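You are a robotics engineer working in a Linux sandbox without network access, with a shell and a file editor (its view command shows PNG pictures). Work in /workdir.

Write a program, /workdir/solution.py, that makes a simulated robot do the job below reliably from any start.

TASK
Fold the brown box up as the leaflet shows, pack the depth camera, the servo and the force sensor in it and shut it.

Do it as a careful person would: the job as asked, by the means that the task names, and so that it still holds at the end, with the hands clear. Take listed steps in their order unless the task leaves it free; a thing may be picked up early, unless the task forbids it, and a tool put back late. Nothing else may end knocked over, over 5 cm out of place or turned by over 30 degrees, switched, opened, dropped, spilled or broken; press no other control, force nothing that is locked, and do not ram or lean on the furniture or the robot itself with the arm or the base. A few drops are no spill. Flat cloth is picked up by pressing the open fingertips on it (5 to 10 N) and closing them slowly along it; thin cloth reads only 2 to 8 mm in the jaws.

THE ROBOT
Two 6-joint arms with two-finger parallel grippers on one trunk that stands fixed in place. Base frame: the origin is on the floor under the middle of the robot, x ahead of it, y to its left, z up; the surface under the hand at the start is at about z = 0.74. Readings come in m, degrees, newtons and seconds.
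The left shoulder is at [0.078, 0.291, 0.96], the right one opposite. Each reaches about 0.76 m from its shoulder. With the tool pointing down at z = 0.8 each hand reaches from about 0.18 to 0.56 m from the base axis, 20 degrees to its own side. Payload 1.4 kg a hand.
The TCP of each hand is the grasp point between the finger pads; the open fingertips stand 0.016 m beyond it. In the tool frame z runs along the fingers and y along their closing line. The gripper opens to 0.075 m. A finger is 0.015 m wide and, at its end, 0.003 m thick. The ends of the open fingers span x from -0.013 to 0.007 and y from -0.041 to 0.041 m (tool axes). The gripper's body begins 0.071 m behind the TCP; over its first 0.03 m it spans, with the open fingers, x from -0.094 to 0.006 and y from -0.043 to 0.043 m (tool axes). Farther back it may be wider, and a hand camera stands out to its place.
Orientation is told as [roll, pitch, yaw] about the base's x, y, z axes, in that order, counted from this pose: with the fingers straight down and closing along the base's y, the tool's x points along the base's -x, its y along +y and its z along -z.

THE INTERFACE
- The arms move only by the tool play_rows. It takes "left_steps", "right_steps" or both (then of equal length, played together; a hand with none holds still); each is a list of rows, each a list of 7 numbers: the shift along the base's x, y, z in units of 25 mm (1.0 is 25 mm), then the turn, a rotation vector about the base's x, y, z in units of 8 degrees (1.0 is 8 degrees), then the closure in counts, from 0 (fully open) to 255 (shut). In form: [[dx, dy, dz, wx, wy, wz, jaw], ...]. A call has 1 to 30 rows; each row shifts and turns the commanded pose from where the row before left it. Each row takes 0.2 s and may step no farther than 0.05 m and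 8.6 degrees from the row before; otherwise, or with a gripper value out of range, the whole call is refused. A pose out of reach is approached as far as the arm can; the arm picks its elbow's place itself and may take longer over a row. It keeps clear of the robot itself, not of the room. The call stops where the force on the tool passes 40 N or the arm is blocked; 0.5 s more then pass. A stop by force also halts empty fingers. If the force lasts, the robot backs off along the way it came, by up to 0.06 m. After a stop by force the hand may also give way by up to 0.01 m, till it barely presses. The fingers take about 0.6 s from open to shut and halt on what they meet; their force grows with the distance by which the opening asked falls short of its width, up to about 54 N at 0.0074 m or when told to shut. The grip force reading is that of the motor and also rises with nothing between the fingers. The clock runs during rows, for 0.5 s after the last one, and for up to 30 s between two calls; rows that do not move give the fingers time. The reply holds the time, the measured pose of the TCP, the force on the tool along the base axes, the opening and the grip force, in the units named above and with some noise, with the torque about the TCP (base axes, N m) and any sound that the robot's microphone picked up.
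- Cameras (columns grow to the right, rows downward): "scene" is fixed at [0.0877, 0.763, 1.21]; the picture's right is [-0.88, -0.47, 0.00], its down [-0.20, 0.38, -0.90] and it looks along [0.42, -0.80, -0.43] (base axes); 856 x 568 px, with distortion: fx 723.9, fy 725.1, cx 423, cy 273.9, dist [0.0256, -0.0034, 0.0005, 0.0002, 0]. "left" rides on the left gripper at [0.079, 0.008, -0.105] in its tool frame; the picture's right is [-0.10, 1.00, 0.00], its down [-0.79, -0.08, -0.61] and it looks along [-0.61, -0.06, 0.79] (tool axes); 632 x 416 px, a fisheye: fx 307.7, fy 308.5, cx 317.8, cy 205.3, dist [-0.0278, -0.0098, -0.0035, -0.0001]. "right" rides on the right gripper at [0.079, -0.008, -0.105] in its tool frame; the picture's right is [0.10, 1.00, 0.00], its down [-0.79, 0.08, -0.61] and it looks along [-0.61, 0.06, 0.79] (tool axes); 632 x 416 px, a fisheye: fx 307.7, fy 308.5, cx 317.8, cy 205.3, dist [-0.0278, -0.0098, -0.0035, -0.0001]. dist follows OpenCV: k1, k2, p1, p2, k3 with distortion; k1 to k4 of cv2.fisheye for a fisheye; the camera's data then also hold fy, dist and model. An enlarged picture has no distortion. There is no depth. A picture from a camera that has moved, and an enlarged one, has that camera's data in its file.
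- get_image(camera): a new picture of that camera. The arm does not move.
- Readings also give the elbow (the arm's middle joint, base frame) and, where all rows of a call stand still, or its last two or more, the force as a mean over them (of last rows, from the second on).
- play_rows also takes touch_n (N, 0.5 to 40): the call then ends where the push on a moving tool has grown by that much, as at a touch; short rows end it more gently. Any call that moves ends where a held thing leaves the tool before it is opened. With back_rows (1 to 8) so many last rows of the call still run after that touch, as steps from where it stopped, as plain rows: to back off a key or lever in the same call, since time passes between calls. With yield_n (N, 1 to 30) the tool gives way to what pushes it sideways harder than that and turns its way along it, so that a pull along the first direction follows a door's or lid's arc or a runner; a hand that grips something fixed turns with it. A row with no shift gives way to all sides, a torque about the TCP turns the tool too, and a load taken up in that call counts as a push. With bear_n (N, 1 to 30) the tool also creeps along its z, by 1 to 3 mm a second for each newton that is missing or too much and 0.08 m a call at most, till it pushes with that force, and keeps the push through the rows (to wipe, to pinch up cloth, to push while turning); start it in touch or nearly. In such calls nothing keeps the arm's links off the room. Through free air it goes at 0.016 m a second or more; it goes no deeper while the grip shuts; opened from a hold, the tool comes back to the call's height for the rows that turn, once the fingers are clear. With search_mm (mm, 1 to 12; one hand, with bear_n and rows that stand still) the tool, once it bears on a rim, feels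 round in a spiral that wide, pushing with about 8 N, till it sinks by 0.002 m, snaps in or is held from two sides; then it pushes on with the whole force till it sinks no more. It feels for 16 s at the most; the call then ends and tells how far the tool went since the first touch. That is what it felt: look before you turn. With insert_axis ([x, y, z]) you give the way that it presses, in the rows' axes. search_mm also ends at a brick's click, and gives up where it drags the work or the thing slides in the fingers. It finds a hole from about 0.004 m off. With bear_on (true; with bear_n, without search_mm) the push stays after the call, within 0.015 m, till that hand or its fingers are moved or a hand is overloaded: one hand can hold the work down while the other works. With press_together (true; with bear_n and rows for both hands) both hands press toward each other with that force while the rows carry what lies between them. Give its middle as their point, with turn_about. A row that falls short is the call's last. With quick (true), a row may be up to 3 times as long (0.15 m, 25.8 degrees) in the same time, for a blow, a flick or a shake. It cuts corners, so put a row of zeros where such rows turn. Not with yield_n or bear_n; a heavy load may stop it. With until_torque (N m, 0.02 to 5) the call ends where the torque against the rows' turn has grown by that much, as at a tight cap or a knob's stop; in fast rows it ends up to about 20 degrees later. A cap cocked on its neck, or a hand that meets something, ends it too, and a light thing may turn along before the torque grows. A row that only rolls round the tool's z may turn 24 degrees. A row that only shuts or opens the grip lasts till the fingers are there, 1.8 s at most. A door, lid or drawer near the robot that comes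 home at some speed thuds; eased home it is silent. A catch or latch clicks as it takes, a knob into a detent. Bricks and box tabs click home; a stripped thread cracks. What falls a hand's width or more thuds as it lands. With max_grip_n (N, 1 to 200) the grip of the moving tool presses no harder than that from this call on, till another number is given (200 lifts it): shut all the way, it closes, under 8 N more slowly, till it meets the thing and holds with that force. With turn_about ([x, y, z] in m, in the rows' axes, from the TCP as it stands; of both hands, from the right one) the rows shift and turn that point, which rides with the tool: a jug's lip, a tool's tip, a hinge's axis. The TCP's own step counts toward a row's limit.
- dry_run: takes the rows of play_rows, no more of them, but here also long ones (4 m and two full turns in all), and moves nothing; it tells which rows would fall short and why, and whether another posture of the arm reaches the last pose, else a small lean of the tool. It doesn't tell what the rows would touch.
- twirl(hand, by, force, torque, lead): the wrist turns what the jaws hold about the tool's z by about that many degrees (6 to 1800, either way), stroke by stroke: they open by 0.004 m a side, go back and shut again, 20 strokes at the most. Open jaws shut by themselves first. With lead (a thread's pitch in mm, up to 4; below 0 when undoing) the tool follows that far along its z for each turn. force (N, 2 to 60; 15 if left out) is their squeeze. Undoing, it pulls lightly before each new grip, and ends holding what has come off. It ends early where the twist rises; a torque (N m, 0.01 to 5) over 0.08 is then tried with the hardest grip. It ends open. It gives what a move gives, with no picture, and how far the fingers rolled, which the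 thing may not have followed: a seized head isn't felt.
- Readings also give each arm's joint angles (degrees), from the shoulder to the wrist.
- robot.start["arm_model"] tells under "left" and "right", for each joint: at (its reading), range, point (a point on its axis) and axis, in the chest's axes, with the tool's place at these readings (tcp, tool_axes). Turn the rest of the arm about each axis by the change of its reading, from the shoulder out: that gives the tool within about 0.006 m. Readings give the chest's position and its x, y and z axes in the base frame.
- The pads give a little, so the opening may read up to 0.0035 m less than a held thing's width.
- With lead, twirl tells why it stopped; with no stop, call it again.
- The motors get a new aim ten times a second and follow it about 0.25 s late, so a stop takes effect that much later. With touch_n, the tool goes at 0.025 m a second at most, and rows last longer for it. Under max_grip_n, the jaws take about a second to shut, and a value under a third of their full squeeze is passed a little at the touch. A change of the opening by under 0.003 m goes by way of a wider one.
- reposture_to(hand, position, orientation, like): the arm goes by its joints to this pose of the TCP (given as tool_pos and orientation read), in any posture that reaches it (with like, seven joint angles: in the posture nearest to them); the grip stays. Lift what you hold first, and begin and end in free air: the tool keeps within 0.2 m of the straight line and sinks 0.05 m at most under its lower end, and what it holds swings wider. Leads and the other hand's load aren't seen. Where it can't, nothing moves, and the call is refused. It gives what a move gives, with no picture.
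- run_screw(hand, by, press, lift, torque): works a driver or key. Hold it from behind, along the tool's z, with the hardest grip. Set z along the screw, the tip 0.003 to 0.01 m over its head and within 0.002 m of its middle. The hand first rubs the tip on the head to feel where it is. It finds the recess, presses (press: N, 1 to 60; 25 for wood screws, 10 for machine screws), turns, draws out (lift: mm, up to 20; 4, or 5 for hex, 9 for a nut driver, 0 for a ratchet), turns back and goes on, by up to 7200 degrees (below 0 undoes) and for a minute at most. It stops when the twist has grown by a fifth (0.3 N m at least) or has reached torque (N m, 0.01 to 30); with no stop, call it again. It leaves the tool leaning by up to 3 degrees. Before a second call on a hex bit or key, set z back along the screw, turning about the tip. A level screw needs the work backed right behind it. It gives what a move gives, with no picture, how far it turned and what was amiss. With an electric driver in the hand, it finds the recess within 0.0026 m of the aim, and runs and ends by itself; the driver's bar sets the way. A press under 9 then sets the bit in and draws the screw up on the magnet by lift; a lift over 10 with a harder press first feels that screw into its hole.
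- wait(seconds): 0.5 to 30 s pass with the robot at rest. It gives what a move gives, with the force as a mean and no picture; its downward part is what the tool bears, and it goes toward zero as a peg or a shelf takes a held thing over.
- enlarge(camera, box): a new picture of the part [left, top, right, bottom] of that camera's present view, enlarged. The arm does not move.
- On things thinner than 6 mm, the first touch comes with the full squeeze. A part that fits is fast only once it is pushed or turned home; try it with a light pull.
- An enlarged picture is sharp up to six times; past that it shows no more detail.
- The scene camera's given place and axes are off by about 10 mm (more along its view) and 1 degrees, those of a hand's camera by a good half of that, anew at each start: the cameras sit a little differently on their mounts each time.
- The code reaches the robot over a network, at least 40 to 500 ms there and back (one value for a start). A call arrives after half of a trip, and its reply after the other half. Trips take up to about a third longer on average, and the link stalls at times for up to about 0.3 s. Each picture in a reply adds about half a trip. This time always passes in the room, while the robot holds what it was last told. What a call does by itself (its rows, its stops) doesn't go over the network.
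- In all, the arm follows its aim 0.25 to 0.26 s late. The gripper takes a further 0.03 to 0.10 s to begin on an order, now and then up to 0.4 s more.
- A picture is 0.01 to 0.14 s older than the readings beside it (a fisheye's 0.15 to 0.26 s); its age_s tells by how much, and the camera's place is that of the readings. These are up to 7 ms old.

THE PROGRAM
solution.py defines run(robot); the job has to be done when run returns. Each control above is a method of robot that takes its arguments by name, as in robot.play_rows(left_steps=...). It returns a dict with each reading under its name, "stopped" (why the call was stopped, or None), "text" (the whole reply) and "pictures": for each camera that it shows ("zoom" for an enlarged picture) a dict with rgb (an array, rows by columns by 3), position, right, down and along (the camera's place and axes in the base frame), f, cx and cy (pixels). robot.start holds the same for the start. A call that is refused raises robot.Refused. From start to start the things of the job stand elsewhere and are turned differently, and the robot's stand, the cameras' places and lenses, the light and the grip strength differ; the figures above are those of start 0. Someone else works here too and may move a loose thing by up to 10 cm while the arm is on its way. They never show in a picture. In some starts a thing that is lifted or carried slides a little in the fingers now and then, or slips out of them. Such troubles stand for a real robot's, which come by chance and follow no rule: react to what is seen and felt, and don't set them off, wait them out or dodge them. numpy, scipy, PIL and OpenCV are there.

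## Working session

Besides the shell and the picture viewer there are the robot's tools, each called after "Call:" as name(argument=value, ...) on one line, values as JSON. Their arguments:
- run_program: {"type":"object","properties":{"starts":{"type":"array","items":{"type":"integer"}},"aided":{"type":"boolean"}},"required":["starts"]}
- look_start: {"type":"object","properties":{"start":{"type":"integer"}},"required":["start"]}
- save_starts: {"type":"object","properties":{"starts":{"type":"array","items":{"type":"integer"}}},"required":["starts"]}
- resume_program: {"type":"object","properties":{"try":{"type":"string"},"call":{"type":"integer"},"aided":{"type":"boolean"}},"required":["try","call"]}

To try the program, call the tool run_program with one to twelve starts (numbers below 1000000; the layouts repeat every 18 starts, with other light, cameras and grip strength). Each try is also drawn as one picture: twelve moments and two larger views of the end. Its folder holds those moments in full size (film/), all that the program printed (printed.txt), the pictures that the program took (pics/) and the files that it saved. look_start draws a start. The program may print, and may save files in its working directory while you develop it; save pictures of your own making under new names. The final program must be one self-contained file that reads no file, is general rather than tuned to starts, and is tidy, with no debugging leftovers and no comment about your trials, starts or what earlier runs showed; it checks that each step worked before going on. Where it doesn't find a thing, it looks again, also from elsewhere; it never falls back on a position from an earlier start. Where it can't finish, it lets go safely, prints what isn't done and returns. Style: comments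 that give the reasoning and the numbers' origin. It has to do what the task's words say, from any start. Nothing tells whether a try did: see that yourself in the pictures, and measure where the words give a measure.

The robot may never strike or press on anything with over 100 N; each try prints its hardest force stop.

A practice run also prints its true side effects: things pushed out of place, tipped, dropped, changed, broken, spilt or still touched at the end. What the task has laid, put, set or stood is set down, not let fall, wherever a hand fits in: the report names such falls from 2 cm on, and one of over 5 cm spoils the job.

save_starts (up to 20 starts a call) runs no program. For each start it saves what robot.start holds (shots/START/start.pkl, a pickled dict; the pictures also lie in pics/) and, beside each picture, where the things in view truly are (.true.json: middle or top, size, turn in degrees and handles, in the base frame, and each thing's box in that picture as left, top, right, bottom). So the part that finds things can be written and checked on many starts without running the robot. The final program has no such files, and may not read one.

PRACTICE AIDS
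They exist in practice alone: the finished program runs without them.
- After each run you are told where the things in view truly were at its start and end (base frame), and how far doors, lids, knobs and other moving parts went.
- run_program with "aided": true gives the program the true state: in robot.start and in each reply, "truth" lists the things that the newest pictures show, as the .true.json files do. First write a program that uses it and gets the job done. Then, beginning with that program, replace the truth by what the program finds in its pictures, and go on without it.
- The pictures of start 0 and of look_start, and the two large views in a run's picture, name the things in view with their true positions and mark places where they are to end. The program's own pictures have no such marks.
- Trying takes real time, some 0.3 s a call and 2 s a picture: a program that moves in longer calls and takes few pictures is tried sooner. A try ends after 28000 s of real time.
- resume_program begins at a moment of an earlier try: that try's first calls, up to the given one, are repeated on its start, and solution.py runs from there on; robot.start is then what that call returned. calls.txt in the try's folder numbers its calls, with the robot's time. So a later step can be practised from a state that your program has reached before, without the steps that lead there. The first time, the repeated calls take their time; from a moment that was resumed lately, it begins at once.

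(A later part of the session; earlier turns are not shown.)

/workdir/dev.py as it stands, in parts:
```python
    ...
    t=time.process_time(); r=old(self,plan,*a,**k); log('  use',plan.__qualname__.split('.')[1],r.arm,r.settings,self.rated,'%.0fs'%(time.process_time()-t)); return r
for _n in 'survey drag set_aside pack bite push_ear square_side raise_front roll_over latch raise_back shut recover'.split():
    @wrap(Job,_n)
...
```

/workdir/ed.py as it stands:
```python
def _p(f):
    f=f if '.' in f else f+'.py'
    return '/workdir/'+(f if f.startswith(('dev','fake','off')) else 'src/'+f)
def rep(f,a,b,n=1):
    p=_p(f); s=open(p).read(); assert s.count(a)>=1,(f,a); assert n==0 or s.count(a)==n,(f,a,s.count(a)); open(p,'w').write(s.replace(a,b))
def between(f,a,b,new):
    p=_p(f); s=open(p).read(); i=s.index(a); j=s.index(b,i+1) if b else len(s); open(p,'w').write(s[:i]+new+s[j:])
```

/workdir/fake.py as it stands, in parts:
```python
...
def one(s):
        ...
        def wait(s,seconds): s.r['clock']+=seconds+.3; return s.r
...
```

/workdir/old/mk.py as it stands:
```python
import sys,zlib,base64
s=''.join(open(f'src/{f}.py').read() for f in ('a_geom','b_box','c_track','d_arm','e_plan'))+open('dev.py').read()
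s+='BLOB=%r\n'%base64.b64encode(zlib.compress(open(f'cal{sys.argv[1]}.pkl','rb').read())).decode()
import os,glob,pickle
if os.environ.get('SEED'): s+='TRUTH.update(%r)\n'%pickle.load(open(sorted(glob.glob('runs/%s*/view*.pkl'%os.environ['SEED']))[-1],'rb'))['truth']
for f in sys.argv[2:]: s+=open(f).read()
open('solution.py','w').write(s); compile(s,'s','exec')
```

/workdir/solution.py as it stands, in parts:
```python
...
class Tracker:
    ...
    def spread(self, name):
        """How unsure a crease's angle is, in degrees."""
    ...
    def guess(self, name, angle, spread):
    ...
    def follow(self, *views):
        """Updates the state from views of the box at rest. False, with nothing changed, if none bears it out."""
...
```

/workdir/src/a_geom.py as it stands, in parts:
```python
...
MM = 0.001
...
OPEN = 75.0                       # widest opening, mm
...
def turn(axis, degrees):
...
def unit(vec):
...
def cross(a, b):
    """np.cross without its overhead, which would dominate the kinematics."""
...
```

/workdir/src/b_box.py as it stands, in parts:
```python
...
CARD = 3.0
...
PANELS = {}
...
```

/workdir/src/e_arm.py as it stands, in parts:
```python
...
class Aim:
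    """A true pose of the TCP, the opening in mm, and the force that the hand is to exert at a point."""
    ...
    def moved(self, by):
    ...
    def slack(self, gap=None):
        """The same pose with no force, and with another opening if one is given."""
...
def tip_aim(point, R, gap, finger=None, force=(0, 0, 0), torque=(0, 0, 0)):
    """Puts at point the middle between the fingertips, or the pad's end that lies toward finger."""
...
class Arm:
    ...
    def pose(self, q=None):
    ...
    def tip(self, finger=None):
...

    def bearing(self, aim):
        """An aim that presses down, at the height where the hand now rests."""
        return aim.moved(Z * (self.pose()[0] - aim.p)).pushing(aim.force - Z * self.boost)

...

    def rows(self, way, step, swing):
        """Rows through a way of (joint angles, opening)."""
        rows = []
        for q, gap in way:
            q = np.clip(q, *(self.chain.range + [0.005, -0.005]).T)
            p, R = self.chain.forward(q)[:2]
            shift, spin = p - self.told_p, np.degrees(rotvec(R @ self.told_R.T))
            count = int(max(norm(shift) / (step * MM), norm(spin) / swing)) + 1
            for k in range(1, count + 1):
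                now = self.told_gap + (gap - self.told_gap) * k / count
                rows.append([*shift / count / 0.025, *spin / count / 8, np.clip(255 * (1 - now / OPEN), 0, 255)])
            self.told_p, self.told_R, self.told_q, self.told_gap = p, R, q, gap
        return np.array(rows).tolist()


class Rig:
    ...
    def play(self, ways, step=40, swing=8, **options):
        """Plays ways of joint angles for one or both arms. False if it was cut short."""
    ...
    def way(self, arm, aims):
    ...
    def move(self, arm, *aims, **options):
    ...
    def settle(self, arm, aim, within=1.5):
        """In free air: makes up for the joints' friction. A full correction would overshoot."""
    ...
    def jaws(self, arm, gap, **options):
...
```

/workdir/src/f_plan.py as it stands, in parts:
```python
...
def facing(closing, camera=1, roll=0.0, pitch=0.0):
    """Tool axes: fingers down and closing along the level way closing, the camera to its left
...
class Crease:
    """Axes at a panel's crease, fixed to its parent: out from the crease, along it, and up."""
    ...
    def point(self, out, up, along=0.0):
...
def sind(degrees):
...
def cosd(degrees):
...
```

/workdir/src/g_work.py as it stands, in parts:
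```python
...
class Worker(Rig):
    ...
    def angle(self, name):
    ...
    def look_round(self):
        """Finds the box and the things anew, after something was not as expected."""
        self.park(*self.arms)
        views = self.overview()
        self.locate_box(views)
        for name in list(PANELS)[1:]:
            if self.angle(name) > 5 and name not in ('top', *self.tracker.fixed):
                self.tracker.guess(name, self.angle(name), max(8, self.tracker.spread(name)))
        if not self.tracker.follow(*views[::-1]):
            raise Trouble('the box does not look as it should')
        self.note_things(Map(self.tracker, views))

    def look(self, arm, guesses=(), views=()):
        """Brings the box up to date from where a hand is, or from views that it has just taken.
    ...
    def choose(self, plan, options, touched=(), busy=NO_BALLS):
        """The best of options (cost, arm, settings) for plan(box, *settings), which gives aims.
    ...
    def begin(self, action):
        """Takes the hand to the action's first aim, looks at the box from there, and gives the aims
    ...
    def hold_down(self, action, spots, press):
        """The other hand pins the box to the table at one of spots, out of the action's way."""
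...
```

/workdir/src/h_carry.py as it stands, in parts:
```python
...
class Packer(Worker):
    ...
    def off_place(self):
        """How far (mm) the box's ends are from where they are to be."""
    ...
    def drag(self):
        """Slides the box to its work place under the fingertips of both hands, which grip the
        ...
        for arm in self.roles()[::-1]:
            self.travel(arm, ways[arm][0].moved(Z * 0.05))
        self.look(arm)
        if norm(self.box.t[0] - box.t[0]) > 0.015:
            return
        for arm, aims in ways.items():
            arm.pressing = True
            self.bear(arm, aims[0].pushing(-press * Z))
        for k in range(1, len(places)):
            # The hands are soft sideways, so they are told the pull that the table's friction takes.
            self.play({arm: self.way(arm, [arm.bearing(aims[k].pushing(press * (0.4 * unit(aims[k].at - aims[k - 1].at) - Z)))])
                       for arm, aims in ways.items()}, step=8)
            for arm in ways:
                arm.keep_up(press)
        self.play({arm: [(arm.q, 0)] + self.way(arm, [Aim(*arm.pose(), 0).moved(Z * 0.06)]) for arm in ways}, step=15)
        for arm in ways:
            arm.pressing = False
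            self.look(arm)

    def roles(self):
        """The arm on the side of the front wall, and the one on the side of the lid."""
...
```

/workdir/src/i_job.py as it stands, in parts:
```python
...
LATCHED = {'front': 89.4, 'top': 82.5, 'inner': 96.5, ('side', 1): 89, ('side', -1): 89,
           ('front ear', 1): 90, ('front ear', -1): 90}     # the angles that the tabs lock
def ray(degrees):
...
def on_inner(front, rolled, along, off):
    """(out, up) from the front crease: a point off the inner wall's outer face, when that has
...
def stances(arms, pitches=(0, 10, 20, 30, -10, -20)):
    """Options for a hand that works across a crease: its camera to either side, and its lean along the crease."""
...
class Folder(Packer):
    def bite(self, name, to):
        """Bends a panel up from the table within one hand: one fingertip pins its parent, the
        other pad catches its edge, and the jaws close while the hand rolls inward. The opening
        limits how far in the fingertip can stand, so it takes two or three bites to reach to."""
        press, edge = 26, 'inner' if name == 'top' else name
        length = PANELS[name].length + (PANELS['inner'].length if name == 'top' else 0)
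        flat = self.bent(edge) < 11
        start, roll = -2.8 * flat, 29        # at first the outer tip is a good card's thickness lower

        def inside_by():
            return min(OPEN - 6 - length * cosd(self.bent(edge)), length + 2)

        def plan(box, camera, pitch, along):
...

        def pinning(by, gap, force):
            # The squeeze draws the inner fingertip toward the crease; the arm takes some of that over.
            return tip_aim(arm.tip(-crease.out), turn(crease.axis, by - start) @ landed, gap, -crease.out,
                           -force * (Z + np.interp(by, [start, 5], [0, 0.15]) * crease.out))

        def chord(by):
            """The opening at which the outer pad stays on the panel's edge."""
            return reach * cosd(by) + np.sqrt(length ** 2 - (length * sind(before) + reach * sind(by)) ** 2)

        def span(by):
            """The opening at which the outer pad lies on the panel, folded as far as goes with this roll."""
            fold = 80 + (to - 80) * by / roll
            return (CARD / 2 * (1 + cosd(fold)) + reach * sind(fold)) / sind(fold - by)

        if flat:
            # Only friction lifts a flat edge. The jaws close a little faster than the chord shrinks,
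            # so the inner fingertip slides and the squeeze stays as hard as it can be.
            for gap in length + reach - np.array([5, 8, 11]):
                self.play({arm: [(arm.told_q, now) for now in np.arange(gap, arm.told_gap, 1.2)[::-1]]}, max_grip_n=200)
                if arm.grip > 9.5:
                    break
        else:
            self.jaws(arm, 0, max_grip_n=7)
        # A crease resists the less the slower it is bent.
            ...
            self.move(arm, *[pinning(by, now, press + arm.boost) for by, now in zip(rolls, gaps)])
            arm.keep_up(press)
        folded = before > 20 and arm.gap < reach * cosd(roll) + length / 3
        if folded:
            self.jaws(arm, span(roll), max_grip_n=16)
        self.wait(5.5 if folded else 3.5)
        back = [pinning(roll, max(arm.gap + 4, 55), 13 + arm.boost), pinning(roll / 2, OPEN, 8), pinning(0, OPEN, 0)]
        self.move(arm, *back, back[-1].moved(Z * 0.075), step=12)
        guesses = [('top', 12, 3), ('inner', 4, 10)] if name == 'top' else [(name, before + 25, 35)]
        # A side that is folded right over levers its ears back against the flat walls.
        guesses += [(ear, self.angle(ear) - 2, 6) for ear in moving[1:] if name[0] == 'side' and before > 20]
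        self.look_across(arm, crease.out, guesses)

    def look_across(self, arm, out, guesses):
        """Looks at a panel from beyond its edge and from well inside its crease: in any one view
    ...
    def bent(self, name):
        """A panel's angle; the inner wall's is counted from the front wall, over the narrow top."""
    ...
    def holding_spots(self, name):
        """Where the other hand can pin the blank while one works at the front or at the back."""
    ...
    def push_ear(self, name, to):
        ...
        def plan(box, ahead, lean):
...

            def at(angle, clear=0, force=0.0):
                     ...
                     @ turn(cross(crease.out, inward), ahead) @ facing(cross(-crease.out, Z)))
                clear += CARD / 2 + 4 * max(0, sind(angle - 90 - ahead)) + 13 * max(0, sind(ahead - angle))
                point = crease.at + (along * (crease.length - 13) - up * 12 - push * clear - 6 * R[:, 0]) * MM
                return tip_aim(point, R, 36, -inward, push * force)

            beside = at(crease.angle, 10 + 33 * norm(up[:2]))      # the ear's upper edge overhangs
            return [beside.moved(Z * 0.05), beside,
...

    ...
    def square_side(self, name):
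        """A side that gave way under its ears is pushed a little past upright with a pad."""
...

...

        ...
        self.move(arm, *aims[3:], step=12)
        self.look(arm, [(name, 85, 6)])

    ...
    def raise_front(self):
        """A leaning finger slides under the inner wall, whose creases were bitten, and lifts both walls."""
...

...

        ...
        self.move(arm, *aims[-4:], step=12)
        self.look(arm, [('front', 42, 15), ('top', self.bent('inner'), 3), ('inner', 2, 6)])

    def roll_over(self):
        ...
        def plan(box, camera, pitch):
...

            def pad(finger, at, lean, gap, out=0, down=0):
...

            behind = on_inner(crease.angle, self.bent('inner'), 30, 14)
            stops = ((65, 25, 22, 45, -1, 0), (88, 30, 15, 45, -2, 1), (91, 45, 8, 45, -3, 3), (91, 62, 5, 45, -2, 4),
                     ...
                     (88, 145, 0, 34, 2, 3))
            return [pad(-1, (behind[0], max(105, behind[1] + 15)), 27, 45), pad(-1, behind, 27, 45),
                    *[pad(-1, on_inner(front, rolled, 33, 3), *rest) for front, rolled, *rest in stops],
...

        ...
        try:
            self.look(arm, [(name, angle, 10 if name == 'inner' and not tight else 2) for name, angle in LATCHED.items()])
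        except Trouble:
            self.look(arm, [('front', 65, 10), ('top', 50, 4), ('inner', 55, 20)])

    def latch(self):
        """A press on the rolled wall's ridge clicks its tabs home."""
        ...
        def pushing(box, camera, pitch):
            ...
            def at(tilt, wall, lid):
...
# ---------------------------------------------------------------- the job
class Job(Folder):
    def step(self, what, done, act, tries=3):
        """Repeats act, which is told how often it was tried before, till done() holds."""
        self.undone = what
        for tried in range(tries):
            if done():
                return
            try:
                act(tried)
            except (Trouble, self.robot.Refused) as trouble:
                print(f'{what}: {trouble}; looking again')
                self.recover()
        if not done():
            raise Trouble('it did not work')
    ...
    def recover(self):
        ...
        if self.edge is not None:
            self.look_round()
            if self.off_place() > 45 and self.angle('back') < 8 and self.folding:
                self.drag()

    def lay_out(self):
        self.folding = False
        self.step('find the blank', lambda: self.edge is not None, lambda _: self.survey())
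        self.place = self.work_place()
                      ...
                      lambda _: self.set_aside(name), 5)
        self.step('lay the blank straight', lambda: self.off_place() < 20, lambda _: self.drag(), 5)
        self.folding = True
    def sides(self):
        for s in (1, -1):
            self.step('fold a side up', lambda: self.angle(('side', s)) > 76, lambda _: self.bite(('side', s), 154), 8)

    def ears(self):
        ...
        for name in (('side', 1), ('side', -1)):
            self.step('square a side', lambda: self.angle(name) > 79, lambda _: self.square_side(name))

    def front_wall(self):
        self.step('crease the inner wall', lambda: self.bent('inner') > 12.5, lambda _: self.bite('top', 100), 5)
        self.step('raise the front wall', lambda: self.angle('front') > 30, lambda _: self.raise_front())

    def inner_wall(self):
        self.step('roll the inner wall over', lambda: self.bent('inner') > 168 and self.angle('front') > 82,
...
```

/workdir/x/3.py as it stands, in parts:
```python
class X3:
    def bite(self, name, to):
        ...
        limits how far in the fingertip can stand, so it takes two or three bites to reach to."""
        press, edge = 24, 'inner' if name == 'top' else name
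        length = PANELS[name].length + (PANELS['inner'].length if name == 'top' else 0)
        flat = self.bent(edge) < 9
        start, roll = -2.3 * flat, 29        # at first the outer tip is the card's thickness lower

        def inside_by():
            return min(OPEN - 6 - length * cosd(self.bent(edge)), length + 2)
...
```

```bash
cd /workdir && cat > /tmp/e.py <<'E'
from ed import *
between('e_arm','    def bearing(self, aim):','    def rows(self','''    def boosted(self, aim):
        """The arm's big joints press harder by boost. It acts at the wrist, which needs none."""
        more, wrist = -Z * self.boost, aim.p + aim.R @ [-0.044, 0, -0.2]
        return Aim(aim.p, aim.R, aim.gap, aim.force + more, aim.at, aim.torque + cross(wrist - aim.at, more))

    def bearing(self, aim):
        """An aim that presses down, at the height where the hand now rests."""
        return self.boosted(aim.moved(Z * (self.pose()[0] - aim.p)))

    def keep_up(self, press):
        self.boost += np.clip(0.6 * (press - self.force[2]), -7, 4)

''')
between('i_job',"        press, edge = 26,","        def inside_by","""        press, edge = 24, 'inner' if name == 'top' else name
        length = 49.5 if name == 'top' else PANELS[name].length
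        flat = self.bent(edge) < 14
        start, roll = -2.8 * flat, 29        # at first the outer tip is a good card's thickness lower

""")
between('i_job',"        def pinning(by, gap, force):","        def chord(by)","""        def pinning(by, gap, force=press):
            # The squeeze draws the inner fingertip toward the crease; the arm takes some of that over.
            return arm.boosted(tip_aim(arm.tip(-crease.out), turn(crease.axis, by - start) @ landed, gap, -crease.out,
                                       -force * (Z + np.interp(by, [start, 8], [0, 0.15]) * crease.out)))

""")
between('i_job',"        if flat:\n            # Only friction","        guesses = [('top'","""        # The jaws close slowly, or their jolt would stop the call.
        for gap in chord(0) - np.array([5, 8, 11] if flat else [2]):
            going = self.play({arm: [(arm.told_q, now) for now in np.arange(gap, arm.told_gap, 1.2)[::-1]]}, max_grip_n=200)
            if arm.grip > 12 or not going:
                break
        # The roll goes in short calls, so that the press can be kept up between them.
        for rolls in np.linspace(start, roll, 49)[1:].reshape(12, -1):
            if flat:
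                # Only friction lifts a flat edge. The jaws close faster than the chord shrinks,
                # so the inner fingertip slides and the squeeze stays as hard as it can be.
                gaps = gap + chord(rolls) - chord(0) - np.interp(rolls, [start, 16, roll], [0, 5, 6])
            else:
                gaps = span(rolls)
            aims = [pinning(by, max(now, arm.gap - 3)) for by, now in zip(rolls, gaps)]
            going = going and self.play({arm: [(q, now) for (q, _), now in zip(self.way(arm, aims), gaps)]},
                                        max_grip_n=200 if flat else 7) and (arm.grip > 1 or not flat)
            arm.keep_up(press)
            if not going:
                break
        folded = going and not flat and arm.gap < reach * cosd(roll) + length / 3
        if folded:
            self.jaws(arm, span(roll), max_grip_n=16)
        self.wait(5.5 if folded else 3.5 if going else 0.5)
        arm.boost = 0
        back = [pinning(rolls[-1], np.clip(arm.gap + 4, 55, OPEN), 13), pinning(rolls[-1] / 2, OPEN, 8), pinning(0, OPEN, 0)]
        self.move(arm, *[aim if going else aim.slack() for aim in back], back[-1].moved(Z * 0.075), step=12)
""")
rep('i_job',"""                clear += CARD / 2 + 4 * max(0, sind(angle - 90 - ahead)) + 13 * max(0, sind(ahead - angle))
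""","""                slant = max(0, ahead - angle)          # then the ear's end meets the pad first
                clear = (clear + CARD / 2 + 13 * sind(slant)) / cosd(slant) + 4 * max(0, sind(angle - 90 - ahead))
""")
rep('i_job',"beside = at(crease.angle, 10 + 33","beside = at(crease.angle, 13 + 33")
rep('i_job',"""        self.look(arm, [('front', 42, 15), ('top', self.bent('inner'), 3), ('inner', 2, 6)])
""","""        self.look_across(arm, Crease(self.box, 'front').out, [('front', 42, 20), ('inner', self.angle('inner'), 8)])

    def crease_top(self):
        \"\"\"Of the narrow top's two creases, whichever gives first goes on giving, and that must be
        the first one. So the pads clamp the second, and the hand rolls about the first.\"\"\"
        arm = self.roles()[0]

        def plan(box, camera, pitch):
            crease = Crease(box, 'front')
            front, wall = crease.angle, crease.angle + self.bent('inner')
            stops = ((front, wall, 72, 36, 0), (front, wall, -3, 36, 0), (front, wall - 10, -3, 0, 0), (38, 85, -3, 0, 5),
                     (38, 120, -3, 0, 5), (42, 97, -3, 0, 0), (42, 92, -3, 30, 0), (42, 90, 72, 40, 0))
            return [tip_aim(crease.point(*45 * ray(front) + along * ray(wall)), facing(crease.out, camera, 90 - wall, pitch),
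                            gap, None, force * ray(front - 90) @ [crease.out, Z]) for front, wall, along, gap, force in stops]

        action = self.choose(plan, stances([arm]), list(PANELS))
        self.hold_down(action, self.holding_spots('front'), 22)
        aims = self.begin(action)
        self.move(arm, aims[1], step=12)
        self.settle(arm, aims[1])
        self.move(arm, aims[2], swing=2, max_grip_n=30)
        self.move(arm, *aims[3:5], step=4, swing=2)
        self.wait(5)
        self.move(arm, *aims[5:], step=12, swing=5)
        self.look_across(arm, Crease(self.box, 'front').out, [('front', 40, 15), ('top', 45, 20), ('inner', 6, 4)])
""")
between('i_job',"            behind = on_inner(crease.angle","            return [pad(-1, (behind","""            behind = on_inner(crease.angle, self.bent('inner'), 28, 18)
            stops = ((55, 55, 22, 45, -1, 0), (72, 58, 18, 45, -2, 1), (88, 62, 10, 45, -3, 3), (91, 68, 5, 45, -2, 4),
                     (88, 77, 0, 45, -1, 5), (85, 90, 0, 45, 0, 5), (85, 105, 0, 45, 0.5, 5), (86, 122, 0, 42, 1, 4),
                     (88, 145, 0, 34, 2, 3))
""")
between('i_job',"        try:\n            self.look(arm, [(name, angle, 10 if","    def latch(self)","""        guesses = [('front', 80, 25), ('top', 75 if tight else 50, 4), ('inner', 90, 35)]
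        guesses += [(name, self.angle(name) + 4, 6) for name in list(LATCHED)[3:]]
        self.look_across(arm, Crease(self.box, 'front').out, guesses)

""")
rep('i_job',"""lambda _: self.raise_front())
""","""lambda _: self.raise_front())
        self.step("crease the wall's top", lambda: self.angle('top') > 32, lambda _: self.crease_top())
""")
between('i_job',"            try:\n                act(tried)","        if not done():","""            try:
                if self.lost:
                    self.recover()
                    if done():
                        return
                if self.folding and self.angle('back') < 8 and self.off_place() > 45:
                    self.drag()
                act(tried)
            except (Trouble, self.robot.Refused) as trouble:
                print(f'{what}: {trouble}; looking again')
                self.lost = True
        if self.lost:
            self.recover()
""")
rep('i_job',"""            if done():
                return
            try:""","""            if done() and not self.lost:
                return
            try:""")
between('i_job',"            self.look_round()\n            if self.off_place() > 45","    def lay_out","""            self.look_round()
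        self.lost = False

""")
rep('i_job',"""class Job(Folder):
""","""class Job(Folder):
    def __init__(self, robot, start):
        super().__init__(robot, start)
        self.undone, self.folding, self.lost = 'all', False, False

""")
rep('i_job',"""    def lay_out(self):
        self.folding = False
""","""    def lay_out(self):
""")
rep('i_job',"self.off_place() < 20","self.off_place() < 22")
rep('i_job',"""lambda: self.angle(('side', s)) > 76, lambda _: self.bite(('side', s), 154), 8)""","""lambda: self.angle(('side', s)) > 76,
                      lambda _: self.bite(('side', s), 154 if self.angle(('side', s)) < 50 else 149), 12)""")
rep('i_job',"""            self.step('square a side', lambda: self.angle(name) > 79, lambda _: self.square_side(name))""",
"""            self.step('square a side', lambda: self.angle(name) > 77.5, lambda _: self.square_side(name))""")
rep('i_job',"self.look(arm, [(name, 85, 6)])","self.look(arm, [(name, 82, 18)])")
between('h_carry',"        for k in range(1, len(places)):","        self.play({arm: [(arm.q, 0)] + self.way","""        # The hands are soft sideways: each is told a pull, which grows as long as it lags.
        pulls, starts = {arm: 0.45 * press for arm in ways}, {arm: arm.tip() for arm in ways}
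        for k in np.minimum(range(1, len(places) + 2), len(places) - 1):
            ahead = {arm: unit(aims[k].at - aims[k - 1].at) for arm, aims in ways.items()}
            self.play({arm: self.way(arm, [arm.bearing(aims[k].pushing(pulls[arm] * ahead[arm] - press * Z))])
                       for arm, aims in ways.items()}, step=8)
            for arm, aims in ways.items():
                lag = (aims[k].at - aims[0].at - arm.tip() + starts[arm]) @ ahead[arm] / MM + 4
                pulls[arm] = np.clip(pulls[arm] + 0.15 * lag, 0, 0.85 * press)
                arm.keep_up(press)
""")
between('g_work',"            if self.angle(name) > 5 and name not in","        if not self.tracker.follow(*views[::-1])","""            # The narrow top is too small to be told from the inner wall that hangs on it.
            if (self.angle(name) > 5 or self.tracker.spread(name) > 3) and name not in ('top', *self.tracker.fixed):
                self.tracker.guess(name, self.angle(name), 25)
""")
rep('dev',"raise_front roll_over","raise_front crease_top roll_over")
E
python3 /tmp/e.py 2>&1 | tail -3 || true; cp /tmp/e.py ./e_.py; git status 2>/dev/null | head -1; grep -c crease_top src/i_job.py; cat fake.py
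```

```text
2
# kinematic dry test of solution.py (dev build) with stubbed vision and ideal outcomes.  fake.py START...
import sys,pickle,json,glob,os,time,numpy as np
from scipy.spatial.transform import Rotation as Rot
def layout(s):
    T={}
    for f in glob.glob(f'/workdir/shots/{s}/pics/*.true.json'):
        t=json.load(open(f))
        for x in (t if isinstance(t,list) else t['things']): T[x['name']]=x
    return T
def one(s):
    st=pickle.load(open(f'/workdir/shots/{s}/start.pkl','rb')); T=layout(s)
    os.makedirs(f'/workdir/runs/fk_{s}',exist_ok=True); os.chdir(f'/workdir/runs/fk_{s}'); M={}; exec(compile(open('/workdir/solution.py').read(),'solution.py','exec'),M)
    W=dict(hold=None); M['print']=lambda *a,**k:k and print(*a,**k)
    class R:
        class Refused(Exception): pass
        def __init__(s): s.start=dict(st); s.r=dict(s.start,text='',stopped=None); del s.r['pictures']; s.K={n:M['Chain'](st['arm_model'][n],st['chest position']) for n in('left','right')}
        def wait(s,seconds): s.r['clock']+=seconds+.3; return s.r
        def get_image(s,camera): return dict(pictures=st['pictures'],text='',stopped=None)
        def dry_run(s,**k): return dict(text='')
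        def play_rows(s,**k):
            for n in s.K:
                for r in k.get(n+'_steps',[]):
                    r=np.array(r); assert np.linalg.norm(r[:3])<=2 and np.linalg.norm(r[3:6])<=1.075 and 0<=r[6]<=255,r
                    p,O,q=W.get('c'+n) or (s.r[n+'_tool_pos'],Rot.from_euler('xyz',s.r[n+'_orientation'],degrees=True),np.radians(s.r[n+'_joint angles'])[[0,1,3,4,5,6]])
                    p=p+r[:3]*.025; O=Rot.from_rotvec(r[3:6]*8,degrees=True)*O; A=O.as_matrix()@M['DOWN']; K=s.K[n]; q1=K.solve(p,A,q); gap=max(W.get(n,0),.075*(1-r[6]/255))
                    if K.margin(q1)<0: M['log']('LIMIT',n,None if q1 is None else np.degrees(q1).round())
                    if M['off_trunk'](p,A)<-15: M['log']('TRUNK',n,M['off_trunk'](p,A))
                    q=q if q1 is None else q1; W['c'+n]=p,O,q; tip=min((p+A@[0,k*gap/2,.016] for k in(1,-1)),key=lambda t:t[2]); F=np.zeros(3)
                    if tip[2]<.742:
                        ax,pt=K.forward(q)[2:]; Jc=np.cross(ax,tip-pt).T; C=Jc/M['Arm'].STIFFNESS@Jc.T; F[2]=(.742-tip[2])/C[2,2]
                        if gap>.005: F[:2]=-W.get('F',F*0)[:2]; F[2]-=C[2,:2]@F[:2]/C[2,2]
                        q=q+Jc.T@F/M['Arm'].STIFFNESS; p,A=K.forward(q)[:2]
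                    s.r.update({n+'_tool_pos':p,n+'_orientation':Rot.from_matrix(A@M['DOWN']).as_euler('xyz',degrees=True),n+'_finger_gap':gap,n+'_contact_force':F if tip[2]<.76 else np.array([0,0,24]),n+'_joint angles':np.insert(np.degrees(q),2,0)})
            s.r['clock']+=.8+.2*len(k.get('left_steps') or k['right_steps']); return s.r
    J,Tr=M['Job'],M['Tracker']; pl=lambda t:np.r_[t['centre'][:2],np.radians(t['yaw'])]
    def survey(self):
        self.tracker.x[Tr.PLACE]=b=pl(T['brown box']); self.things={n:pl(T[n]) if n in T else np.array([.4,(-.35,.38,.28)[i],0]) for i,n in enumerate(M['THINGS'])}
        f=f'/workdir/shots/{s}/room.pkl'
        self.leaflet,self.edge=pickle.load(open(f,'rb'))[:2] if os.path.exists(f) else (np.zeros((0,3)),(np.array([1.,0]),b[0]-.2))
        if os.path.exists(f): self.things=pickle.load(open(f,'rb'))[2]
    J.survey=survey; J.view=lambda self,arm:None; Tr.follow=lambda self,*v:True; J.look_round=lambda self:None
    def see_thing(self,view,name,near):
        if W.get('to') is not None and W['hold']: self.things[name]=W['to'](self.box)[[0,1,3]]; W.update(to=None,hold=None,left=0,right=0)
        else: W['hold']=name; W.update(left=M['THINGS'][name][0][1]*.002,right=M['THINGS'][name][0][1]*.002)
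    J.see_thing=see_thing
    def after(name,f,pre=None):
        old=getattr(J,name)
        def new(self,*a,**k):
            if pre: pre(self,*a)
            r=old(self,*a,**k); f(self,r,*a); return r
        setattr(J,name,new)
    after('choose',lambda self,r,plan,*a:W.update(to=r.settings[2]) if 'carry' in plan.__qualname__ else None)
    after('drag',lambda self,r:self.tracker.x.__setitem__(Tr.PLACE,self.place))
    after('push_ear',lambda self,r,n,to:self.tracker.guess(n,89,1))
    after('latch',lambda self,r:self.tracker.fix(M['LATCHED']))
    after('raise_back',lambda self,r:W.update(left=0,right=0),lambda self:W.update({self.roles()[0].name:.008}))
    oldb=J.bite
    def bite(self,name,to):
        try: oldb(self,name,to)
        except M['OutOfReach'] as e:
            if 'no posture' in str(e): raise
        self.tracker.guess(name,{'top':20,'flap':65}.get(name,80 if name[0]=='side' else 90),1)
        if name=='top': self.tracker.guess('inner',0,1)
    J.bite=bite
    old=J.move; J.move=lambda self,arm,*a,**k:(W.update(F=a[-1].force),old(self,arm,*a,**k))[1]
    r=R(); t=time.time(); M['run'](r); L=open('log.txt').read().split('\n')
    print(s,'clock %d cpu %d'%(r.r['clock'],time.time()-t),'LIMIT',sum('LIMIT' in l for l in L),'TRUNK',sum('TRUNK' in l for l in L),'aside',sum('SET_AS' in l for l in L),*[l[:200] for l in L if 'TROUBLE' in l][:1],*[l[:200] for l in L if 'EXC' in l],flush=True)
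for s in sys.argv[1:]: one(s)
```

```bash
cd /workdir && rm e_.py; python3 mk.py wings && (python3 fake.py 1 & python3 fake.py 11; wait); grep -E "use (crease_top|roll_over|hold_down|raise_front)|TROUBLE" runs/fk_1/log.txt | tail -8
```

```text
11 clock 535 cpu 13 LIMIT 0 TRUNK 0 aside 1  535 EXC roll the inner wall over Trouble('it did not work') [run:2123 inner_wall:2008 step:1964]
1 clock 533 cpu 15 LIMIT 0 TRUNK 0 aside 2  533 EXC roll the inner wall over Trouble('it did not work') [run:2123 inner_wall:2008 step:1964]
 301   use raise_front left [1 0] [0 28.5 22.9] 0s
 305   use hold_down right [[base 0 32] -90 15] [2.4 26.4 11] 0s
 341   use crease_top left [1 0] [0 18.5 52.5] 0s
 344   use hold_down right [[lid 0 140] -90 0] [1.9 26.3 23.5] 0s
 384   use roll_over left [1 0] [0 24.3 48.4] 0s
 388   use hold_down right [[base 0 32] -90 25] [8.3 33.4 6.7] 0s
 443   use roll_over left [1 0] [0 24.3 48.4] 0s
 488   use roll_over left [1 0] [0 24.3 48.4] 0s
```

Call:
run_program(starts=[4,5,7,9,10,13,14,16,17,2], aided=true)

```text
start 4: the program ran to its end; ended at 1443 s after 916 calls; force stops 2, the hardest at 48 N; side effects: none; picture: runs/061_start4/film.png
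truly, at the start (base frame, m): brown box middle [0.378, -0.006, 0.741], turned -158.0 degrees; depth camera middle [0.317, -0.532, 0.75], turned 51.0 degrees; brown box inside top [0.379, -0.007, 0.743], turned -158.0 degrees; servo middle [0.435, 0.214, 0.75], turned 153.0 degrees; force sensor middle [0.311, 0.177, 0.749], turned 1.0 degrees; brown box front wall middle [0.343, 0.079, 0.741], turned to -0.0 degrees (shut 90.0, open 0.0); brown box wall top middle [0.334, 0.103, 0.741], turned to -0.0 degrees (shut 90.0, open 0.0); brown box inner wall middle [0.324, 0.127, 0.741], turned to 0.0 degrees (shut 90.0, open 0.0); brown box right front ear middle [0.237, 0.038, 0.741], turned to -0.0 degrees (shut 90.0, open 0.0); brown box left front ear middle [0.448, 0.125, 0.741], turned to -0.0 degrees (shut 90.0, open 0.0); brown box right side middle [0.273, -0.049, 0.741], turned to 0.0 degrees (shut 90.0, open 0.0); brown box left side middle [0.484, 0.038, 0.741], turned to 0.0 degrees (shut 90.0, open 0.0); brown box right back ear middle [0.308, -0.133, 0.741], turned to 0.0 degrees (shut 90.0, open 0.0); brown box right lid wing middle [0.351, -0.213, 0.741], turned to 0.0 degrees (shut 90.0, open 0.0); brown box back wall middle [0.413, -0.09, 0.741], turned to -0.0 degrees (shut 90.0, open 0.0); brown box lid middle [0.446, -0.17, 0.741], turned to -0.0 degrees (shut 90.0, open 0.0)
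truly, at the end (base frame, m): brown box middle [0.431, -0.014, 0.742], turned -173.0 degrees; depth camera middle [0.317, -0.532, 0.75], turned 51.0 degrees; brown box inside top [0.431, -0.016, 0.743], turned -173.0 degrees; servo middle [0.429, 0.32, 0.75], turned 150.0 degrees; force sensor middle [0.307, 0.322, 0.749], turned -1.0 degrees; brown box right back ear middle [0.367, -0.088, 0.769], turned to 88.9 degrees (shut 90.0, open 0.0); brown box inner wall middle [0.42, 0.077, 0.786], turned to 21.6 degrees (shut 90.0, open 0.0); brown box left back ear middle [0.509, -0.072, 0.769], turned to 88.3 degrees (shut 90.0, open 0.0); brown box wall top middle [0.418, 0.093, 0.767], turned to 80.3 degrees (shut 90.0, open 0.0); brown box right side middle [0.335, -0.025, 0.764], turned to 77.5 degrees (shut 90.0, open 0.0); brown box back wall middle [0.441, -0.105, 0.742], turned to -0.0 degrees (shut 90.0, open 0.0); brown box right front ear middle [0.355, 0.044, 0.77], turned to 89.4 degrees (shut 90.0, open 0.0); brown box front wall middle [0.42, 0.074, 0.752], turned to 28.8 degrees (shut 90.0, open 0.0); brown box left front ear middle [0.491, 0.06, 0.77], turned to 88.1 degrees (shut 90.0, open 0.0); brown box left side middle [0.526, -0.003, 0.764], turned to 77.5 degrees (shut 90.0, open 0.0); brown box lid middle [0.451, -0.191, 0.741], turned to 0.0 degrees (shut 90.0, open 0.0)
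truly, parts that move: brown box front wall turns from 90 (shut) to 0 (open) degrees: -0 at the start, -0.1 to 81.3 on the way, 28.8 at the end; brown box wall top turns from 90 (shut) to 0 (open) degrees: -0 at the start, -0 to 143.5 on the way, 80.3 at the end; brown box inner wall turns from 90 (shut) to 0 (open) degrees: 0 at the start, -0.3 to 44.1 on the way, 21.6 at the end; brown box right front ear turns from 90 (shut) to 0 (open) degrees: -0 at the start, -14.8 to 154.8 on the way, 89.4 at the end; brown box left front ear turns from 90 (shut) to 0 (open) degrees: -0 at the start, -14.4 to 153.2 on the way, 88.1 at the end; brown box right side turns from 90 (shut) to 0 (open) degrees: 0 at the start, 0 to 141.5 on the way, 77.5 at the end; brown box left side turns from 90 (shut) to 0 (open) degrees: 0 at the start, 0 to 141.3 on the way, 77.5 at the end; brown box right back ear turns from 90 (shut) to 0 (open) degrees: 0 at the start, -14.8 to 153.7 on the way, 88.9 at the end
roll the inner wall over: the left arm was held up on its way; looking again
roll the inner wall over: the box is not as it was expected; looking again
roll the inner wall over: the box is not as it was expected; looking again

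start 5: the program ran to its end; ended at 1499 s after 820 calls; force stops 9, the hardest at 61 N; side effects: none; picture: runs/061_start5/film.png
truly, at the start (base frame, m): brown box middle [0.481, -0.017, 0.741], turned -177.0 degrees; depth camera middle [0.466, -0.436, 0.75], turned 124.0 degrees; brown box inside top [0.481, -0.019, 0.743], turned -177.0 degrees; servo middle [0.339, 0.165, 0.75], turned 53.0 degrees; force sensor middle [0.44, 0.283, 0.749], turned 101.0 degrees; brown box right back ear middle [0.371, -0.114, 0.741], turned to 0.0 degrees (shut 90.0, open 0.0); brown box right lid wing middle [0.385, -0.203, 0.741], turned to 0.0 degrees (shut 90.0, open 0.0); brown box right front ear middle [0.362, 0.072, 0.741], turned to -0.0 degrees (shut 90.0, open 0.0); brown box right side middle [0.367, -0.023, 0.741], turned to 0.0 degrees (shut 90.0, open 0.0); brown box back wall middle [0.485, -0.109, 0.741], turned to -0.0 degrees (shut 90.0, open 0.0); brown box lid middle [0.489, -0.195, 0.741], turned to -0.0 degrees (shut 90.0, open 0.0); brown box wall top middle [0.475, 0.1, 0.741], turned to -0.0 degrees (shut 90.0, open 0.0); brown box inner wall middle [0.474, 0.126, 0.741], turned to 0.0 degrees (shut 90.0, open 0.0); brown box front wall middle [0.476, 0.074, 0.741], turned to -0.0 degrees (shut 90.0, open 0.0); brown box lid flap middle [0.493, -0.277, 0.741], turned to 0.0 degrees (shut 90.0, open 0.0); brown box left lid wing middle [0.593, -0.193, 0.741], turned to 0.0 degrees (shut 90.0, open 0.0)
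truly, at the end (base frame, m): brown box middle [0.424, 0.011, 0.741], turned -168.0 degrees; depth camera middle [0.466, -0.436, 0.75], turned 124.0 degrees; brown box inside top [0.424, 0.009, 0.743], turned -168.0 degrees; servo middle [0.367, 0.364, 0.75], turned 52.0 degrees; force sensor middle [0.47, 0.323, 0.749], turned 101.0 degrees; brown box inner wall middle [0.407, 0.088, 0.794], turned to 70.0 degrees (shut 90.0, open 0.0); brown box wall top middle [0.403, 0.107, 0.78], turned to 29.6 degrees (shut 90.0, open 0.0); brown box right lid wing middle [0.361, -0.188, 0.742], turned to 0.5 degrees (shut 90.0, open 0.0); brown box right back ear middle [0.369, -0.077, 0.768], turned to 70.0 degrees (shut 90.0, open 0.0); brown box lid middle [0.462, -0.164, 0.741], turned to -0.0 degrees (shut 90.0, open 0.0); brown box front wall middle [0.406, 0.092, 0.759], turned to 50.5 degrees (shut 90.0, open 0.0); brown box lid flap middle [0.479, -0.244, 0.742], turned to 0.6 degrees (shut 90.0, open 0.0); brown box left front ear middle [0.476, 0.09, 0.769], turned to 87.9 degrees (shut 90.0, open 0.0); brown box right front ear middle [0.343, 0.062, 0.769], turned to 87.4 degrees (shut 90.0, open 0.0); brown box back wall middle [0.444, -0.079, 0.741], turned to 0.0 degrees (shut 90.0, open 0.0); brown box left back ear middle [0.507, -0.038, 0.768], turned to 91.7 degrees (shut 90.0, open 0.0)
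truly, parts that move: brown box right back ear turns from 90 (shut) to 0 (open) degrees: 0 at the start, -2.7 to 150 on the way, 70 at the end; brown box right lid wing turns from 90 (shut) to 0 (open) degrees: 0 at the start, 0 to 0.6 on the way, 0.5 at the end; brown box right front ear turns from 90 (shut) to 0 (open) degrees: -0 at the start, -5.7 to 155.7 on the way, 87.4 at the end; brown box right side turns from 90 (shut) to 0 (open) degrees: 0 at the start, 0 to 135.8 on the way, 78.3 at the end; brown box back wall turns from 90 (shut) to 0 (open) degrees: -0 at the start, -0.4 to 0.4 on the way, 0 at the end; brown box lid turns from 90 (shut) to 0 (open) degrees: -0 at the start, -0.5 to 0.3 on the way, -0 at the end; brown box wall top turns from 90 (shut) to 0 (open) degrees: -0 at the start, -5.3 to 63.5 on the way, 29.6 at the end; brown box inner wall turns from 90 (shut) to 0 (open) degrees: 0 at the start, -0.1 to 122.2 on the way, 70 at the end
roll the inner wall over: the left arm was held up on its way; looking again
roll the inner wall over: the left arm was held up on its way; looking again
roll the inner wall over: the left arm was held up on its way; looking again

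start 7: the program ran to its end; ended at 1571 s after 834 calls; force stops 5, the hardest at 64 N; side effects: kit is still touched; picture: runs/061_start7/film.png
truly, at the start (base frame, m): brown box middle [0.424, 0.095, 0.741], turned -169.0 degrees; depth camera middle [0.313, -0.358, 0.75], turned -71.0 degrees; brown box inside top [0.424, 0.094, 0.743], turned -169.0 degrees; servo middle [0.23, 0.261, 0.75], turned 149.0 degrees; force sensor middle [0.318, 0.269, 0.749], turned -122.0 degrees; brown box right back ear middle [0.329, -0.015, 0.741], turned to 0.0 degrees (shut 90.0, open 0.0); brown box right front ear middle [0.295, 0.167, 0.741], turned to -0.0 degrees (shut 90.0, open 0.0); brown box inner wall middle [0.398, 0.236, 0.741], turned to 0.0 degrees (shut 90.0, open 0.0); brown box wall top middle [0.402, 0.211, 0.741], turned to -0.0 degrees (shut 90.0, open 0.0); brown box right side middle [0.312, 0.074, 0.741], turned to 0.0 degrees (shut 90.0, open 0.0); brown box front wall middle [0.407, 0.186, 0.741], turned to -0.0 degrees (shut 90.0, open 0.0); brown box right lid wing middle [0.355, -0.102, 0.741], turned to 0.0 degrees (shut 90.0, open 0.0); brown box back wall middle [0.441, 0.005, 0.741], turned to -0.0 degrees (shut 90.0, open 0.0); brown box lid middle [0.457, -0.08, 0.741], turned to -0.0 degrees (shut 90.0, open 0.0); brown box left front ear middle [0.519, 0.209, 0.741], turned to -0.0 degrees (shut 90.0, open 0.0); brown box lid flap middle [0.472, -0.161, 0.741], turned to 0.0 degrees (shut 90.0, open 0.0)
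truly, at the end (base frame, m): brown box middle [0.417, 0.057, 0.741], turned -177.0 degrees; depth camera middle [0.313, -0.358, 0.75], turned -71.0 degrees; brown box inside top [0.417, 0.055, 0.743], turned -177.0 degrees; servo middle [0.23, 0.261, 0.75], turned 149.0 degrees; force sensor middle [0.319, 0.318, 0.749], turned -122.0 degrees; brown box back wall middle [0.421, -0.035, 0.741], turned to 0.2 degrees (shut 90.0, open 0.0); brown box right back ear middle [0.349, -0.013, 0.768], turned to 88.0 degrees (shut 90.0, open 0.0); brown box left back ear middle [0.489, -0.006, 0.767], turned to 88.5 degrees (shut 90.0, open 0.0); brown box right side middle [0.321, 0.052, 0.764], turned to 79.4 degrees (shut 90.0, open 0.0); brown box left side middle [0.511, 0.061, 0.764], turned to 83.6 degrees (shut 90.0, open 0.0); brown box right front ear middle [0.346, 0.121, 0.769], turned to 86.4 degrees (shut 90.0, open 0.0); brown box left front ear middle [0.479, 0.125, 0.767], turned to 91.2 degrees (shut 90.0, open 0.0); brown box front wall middle [0.412, 0.148, 0.746], turned to 11.9 degrees (shut 90.0, open 0.0); brown box inner wall middle [0.411, 0.17, 0.78], turned to -0.5 degrees (shut 90.0, open 0.0); brown box lid middle [0.425, -0.121, 0.742], turned to -0.1 degrees (shut 90.0, open 0.0); brown box wall top middle [0.411, 0.17, 0.754], turned to 78.0 degrees (shut 90.0, open 0.0)
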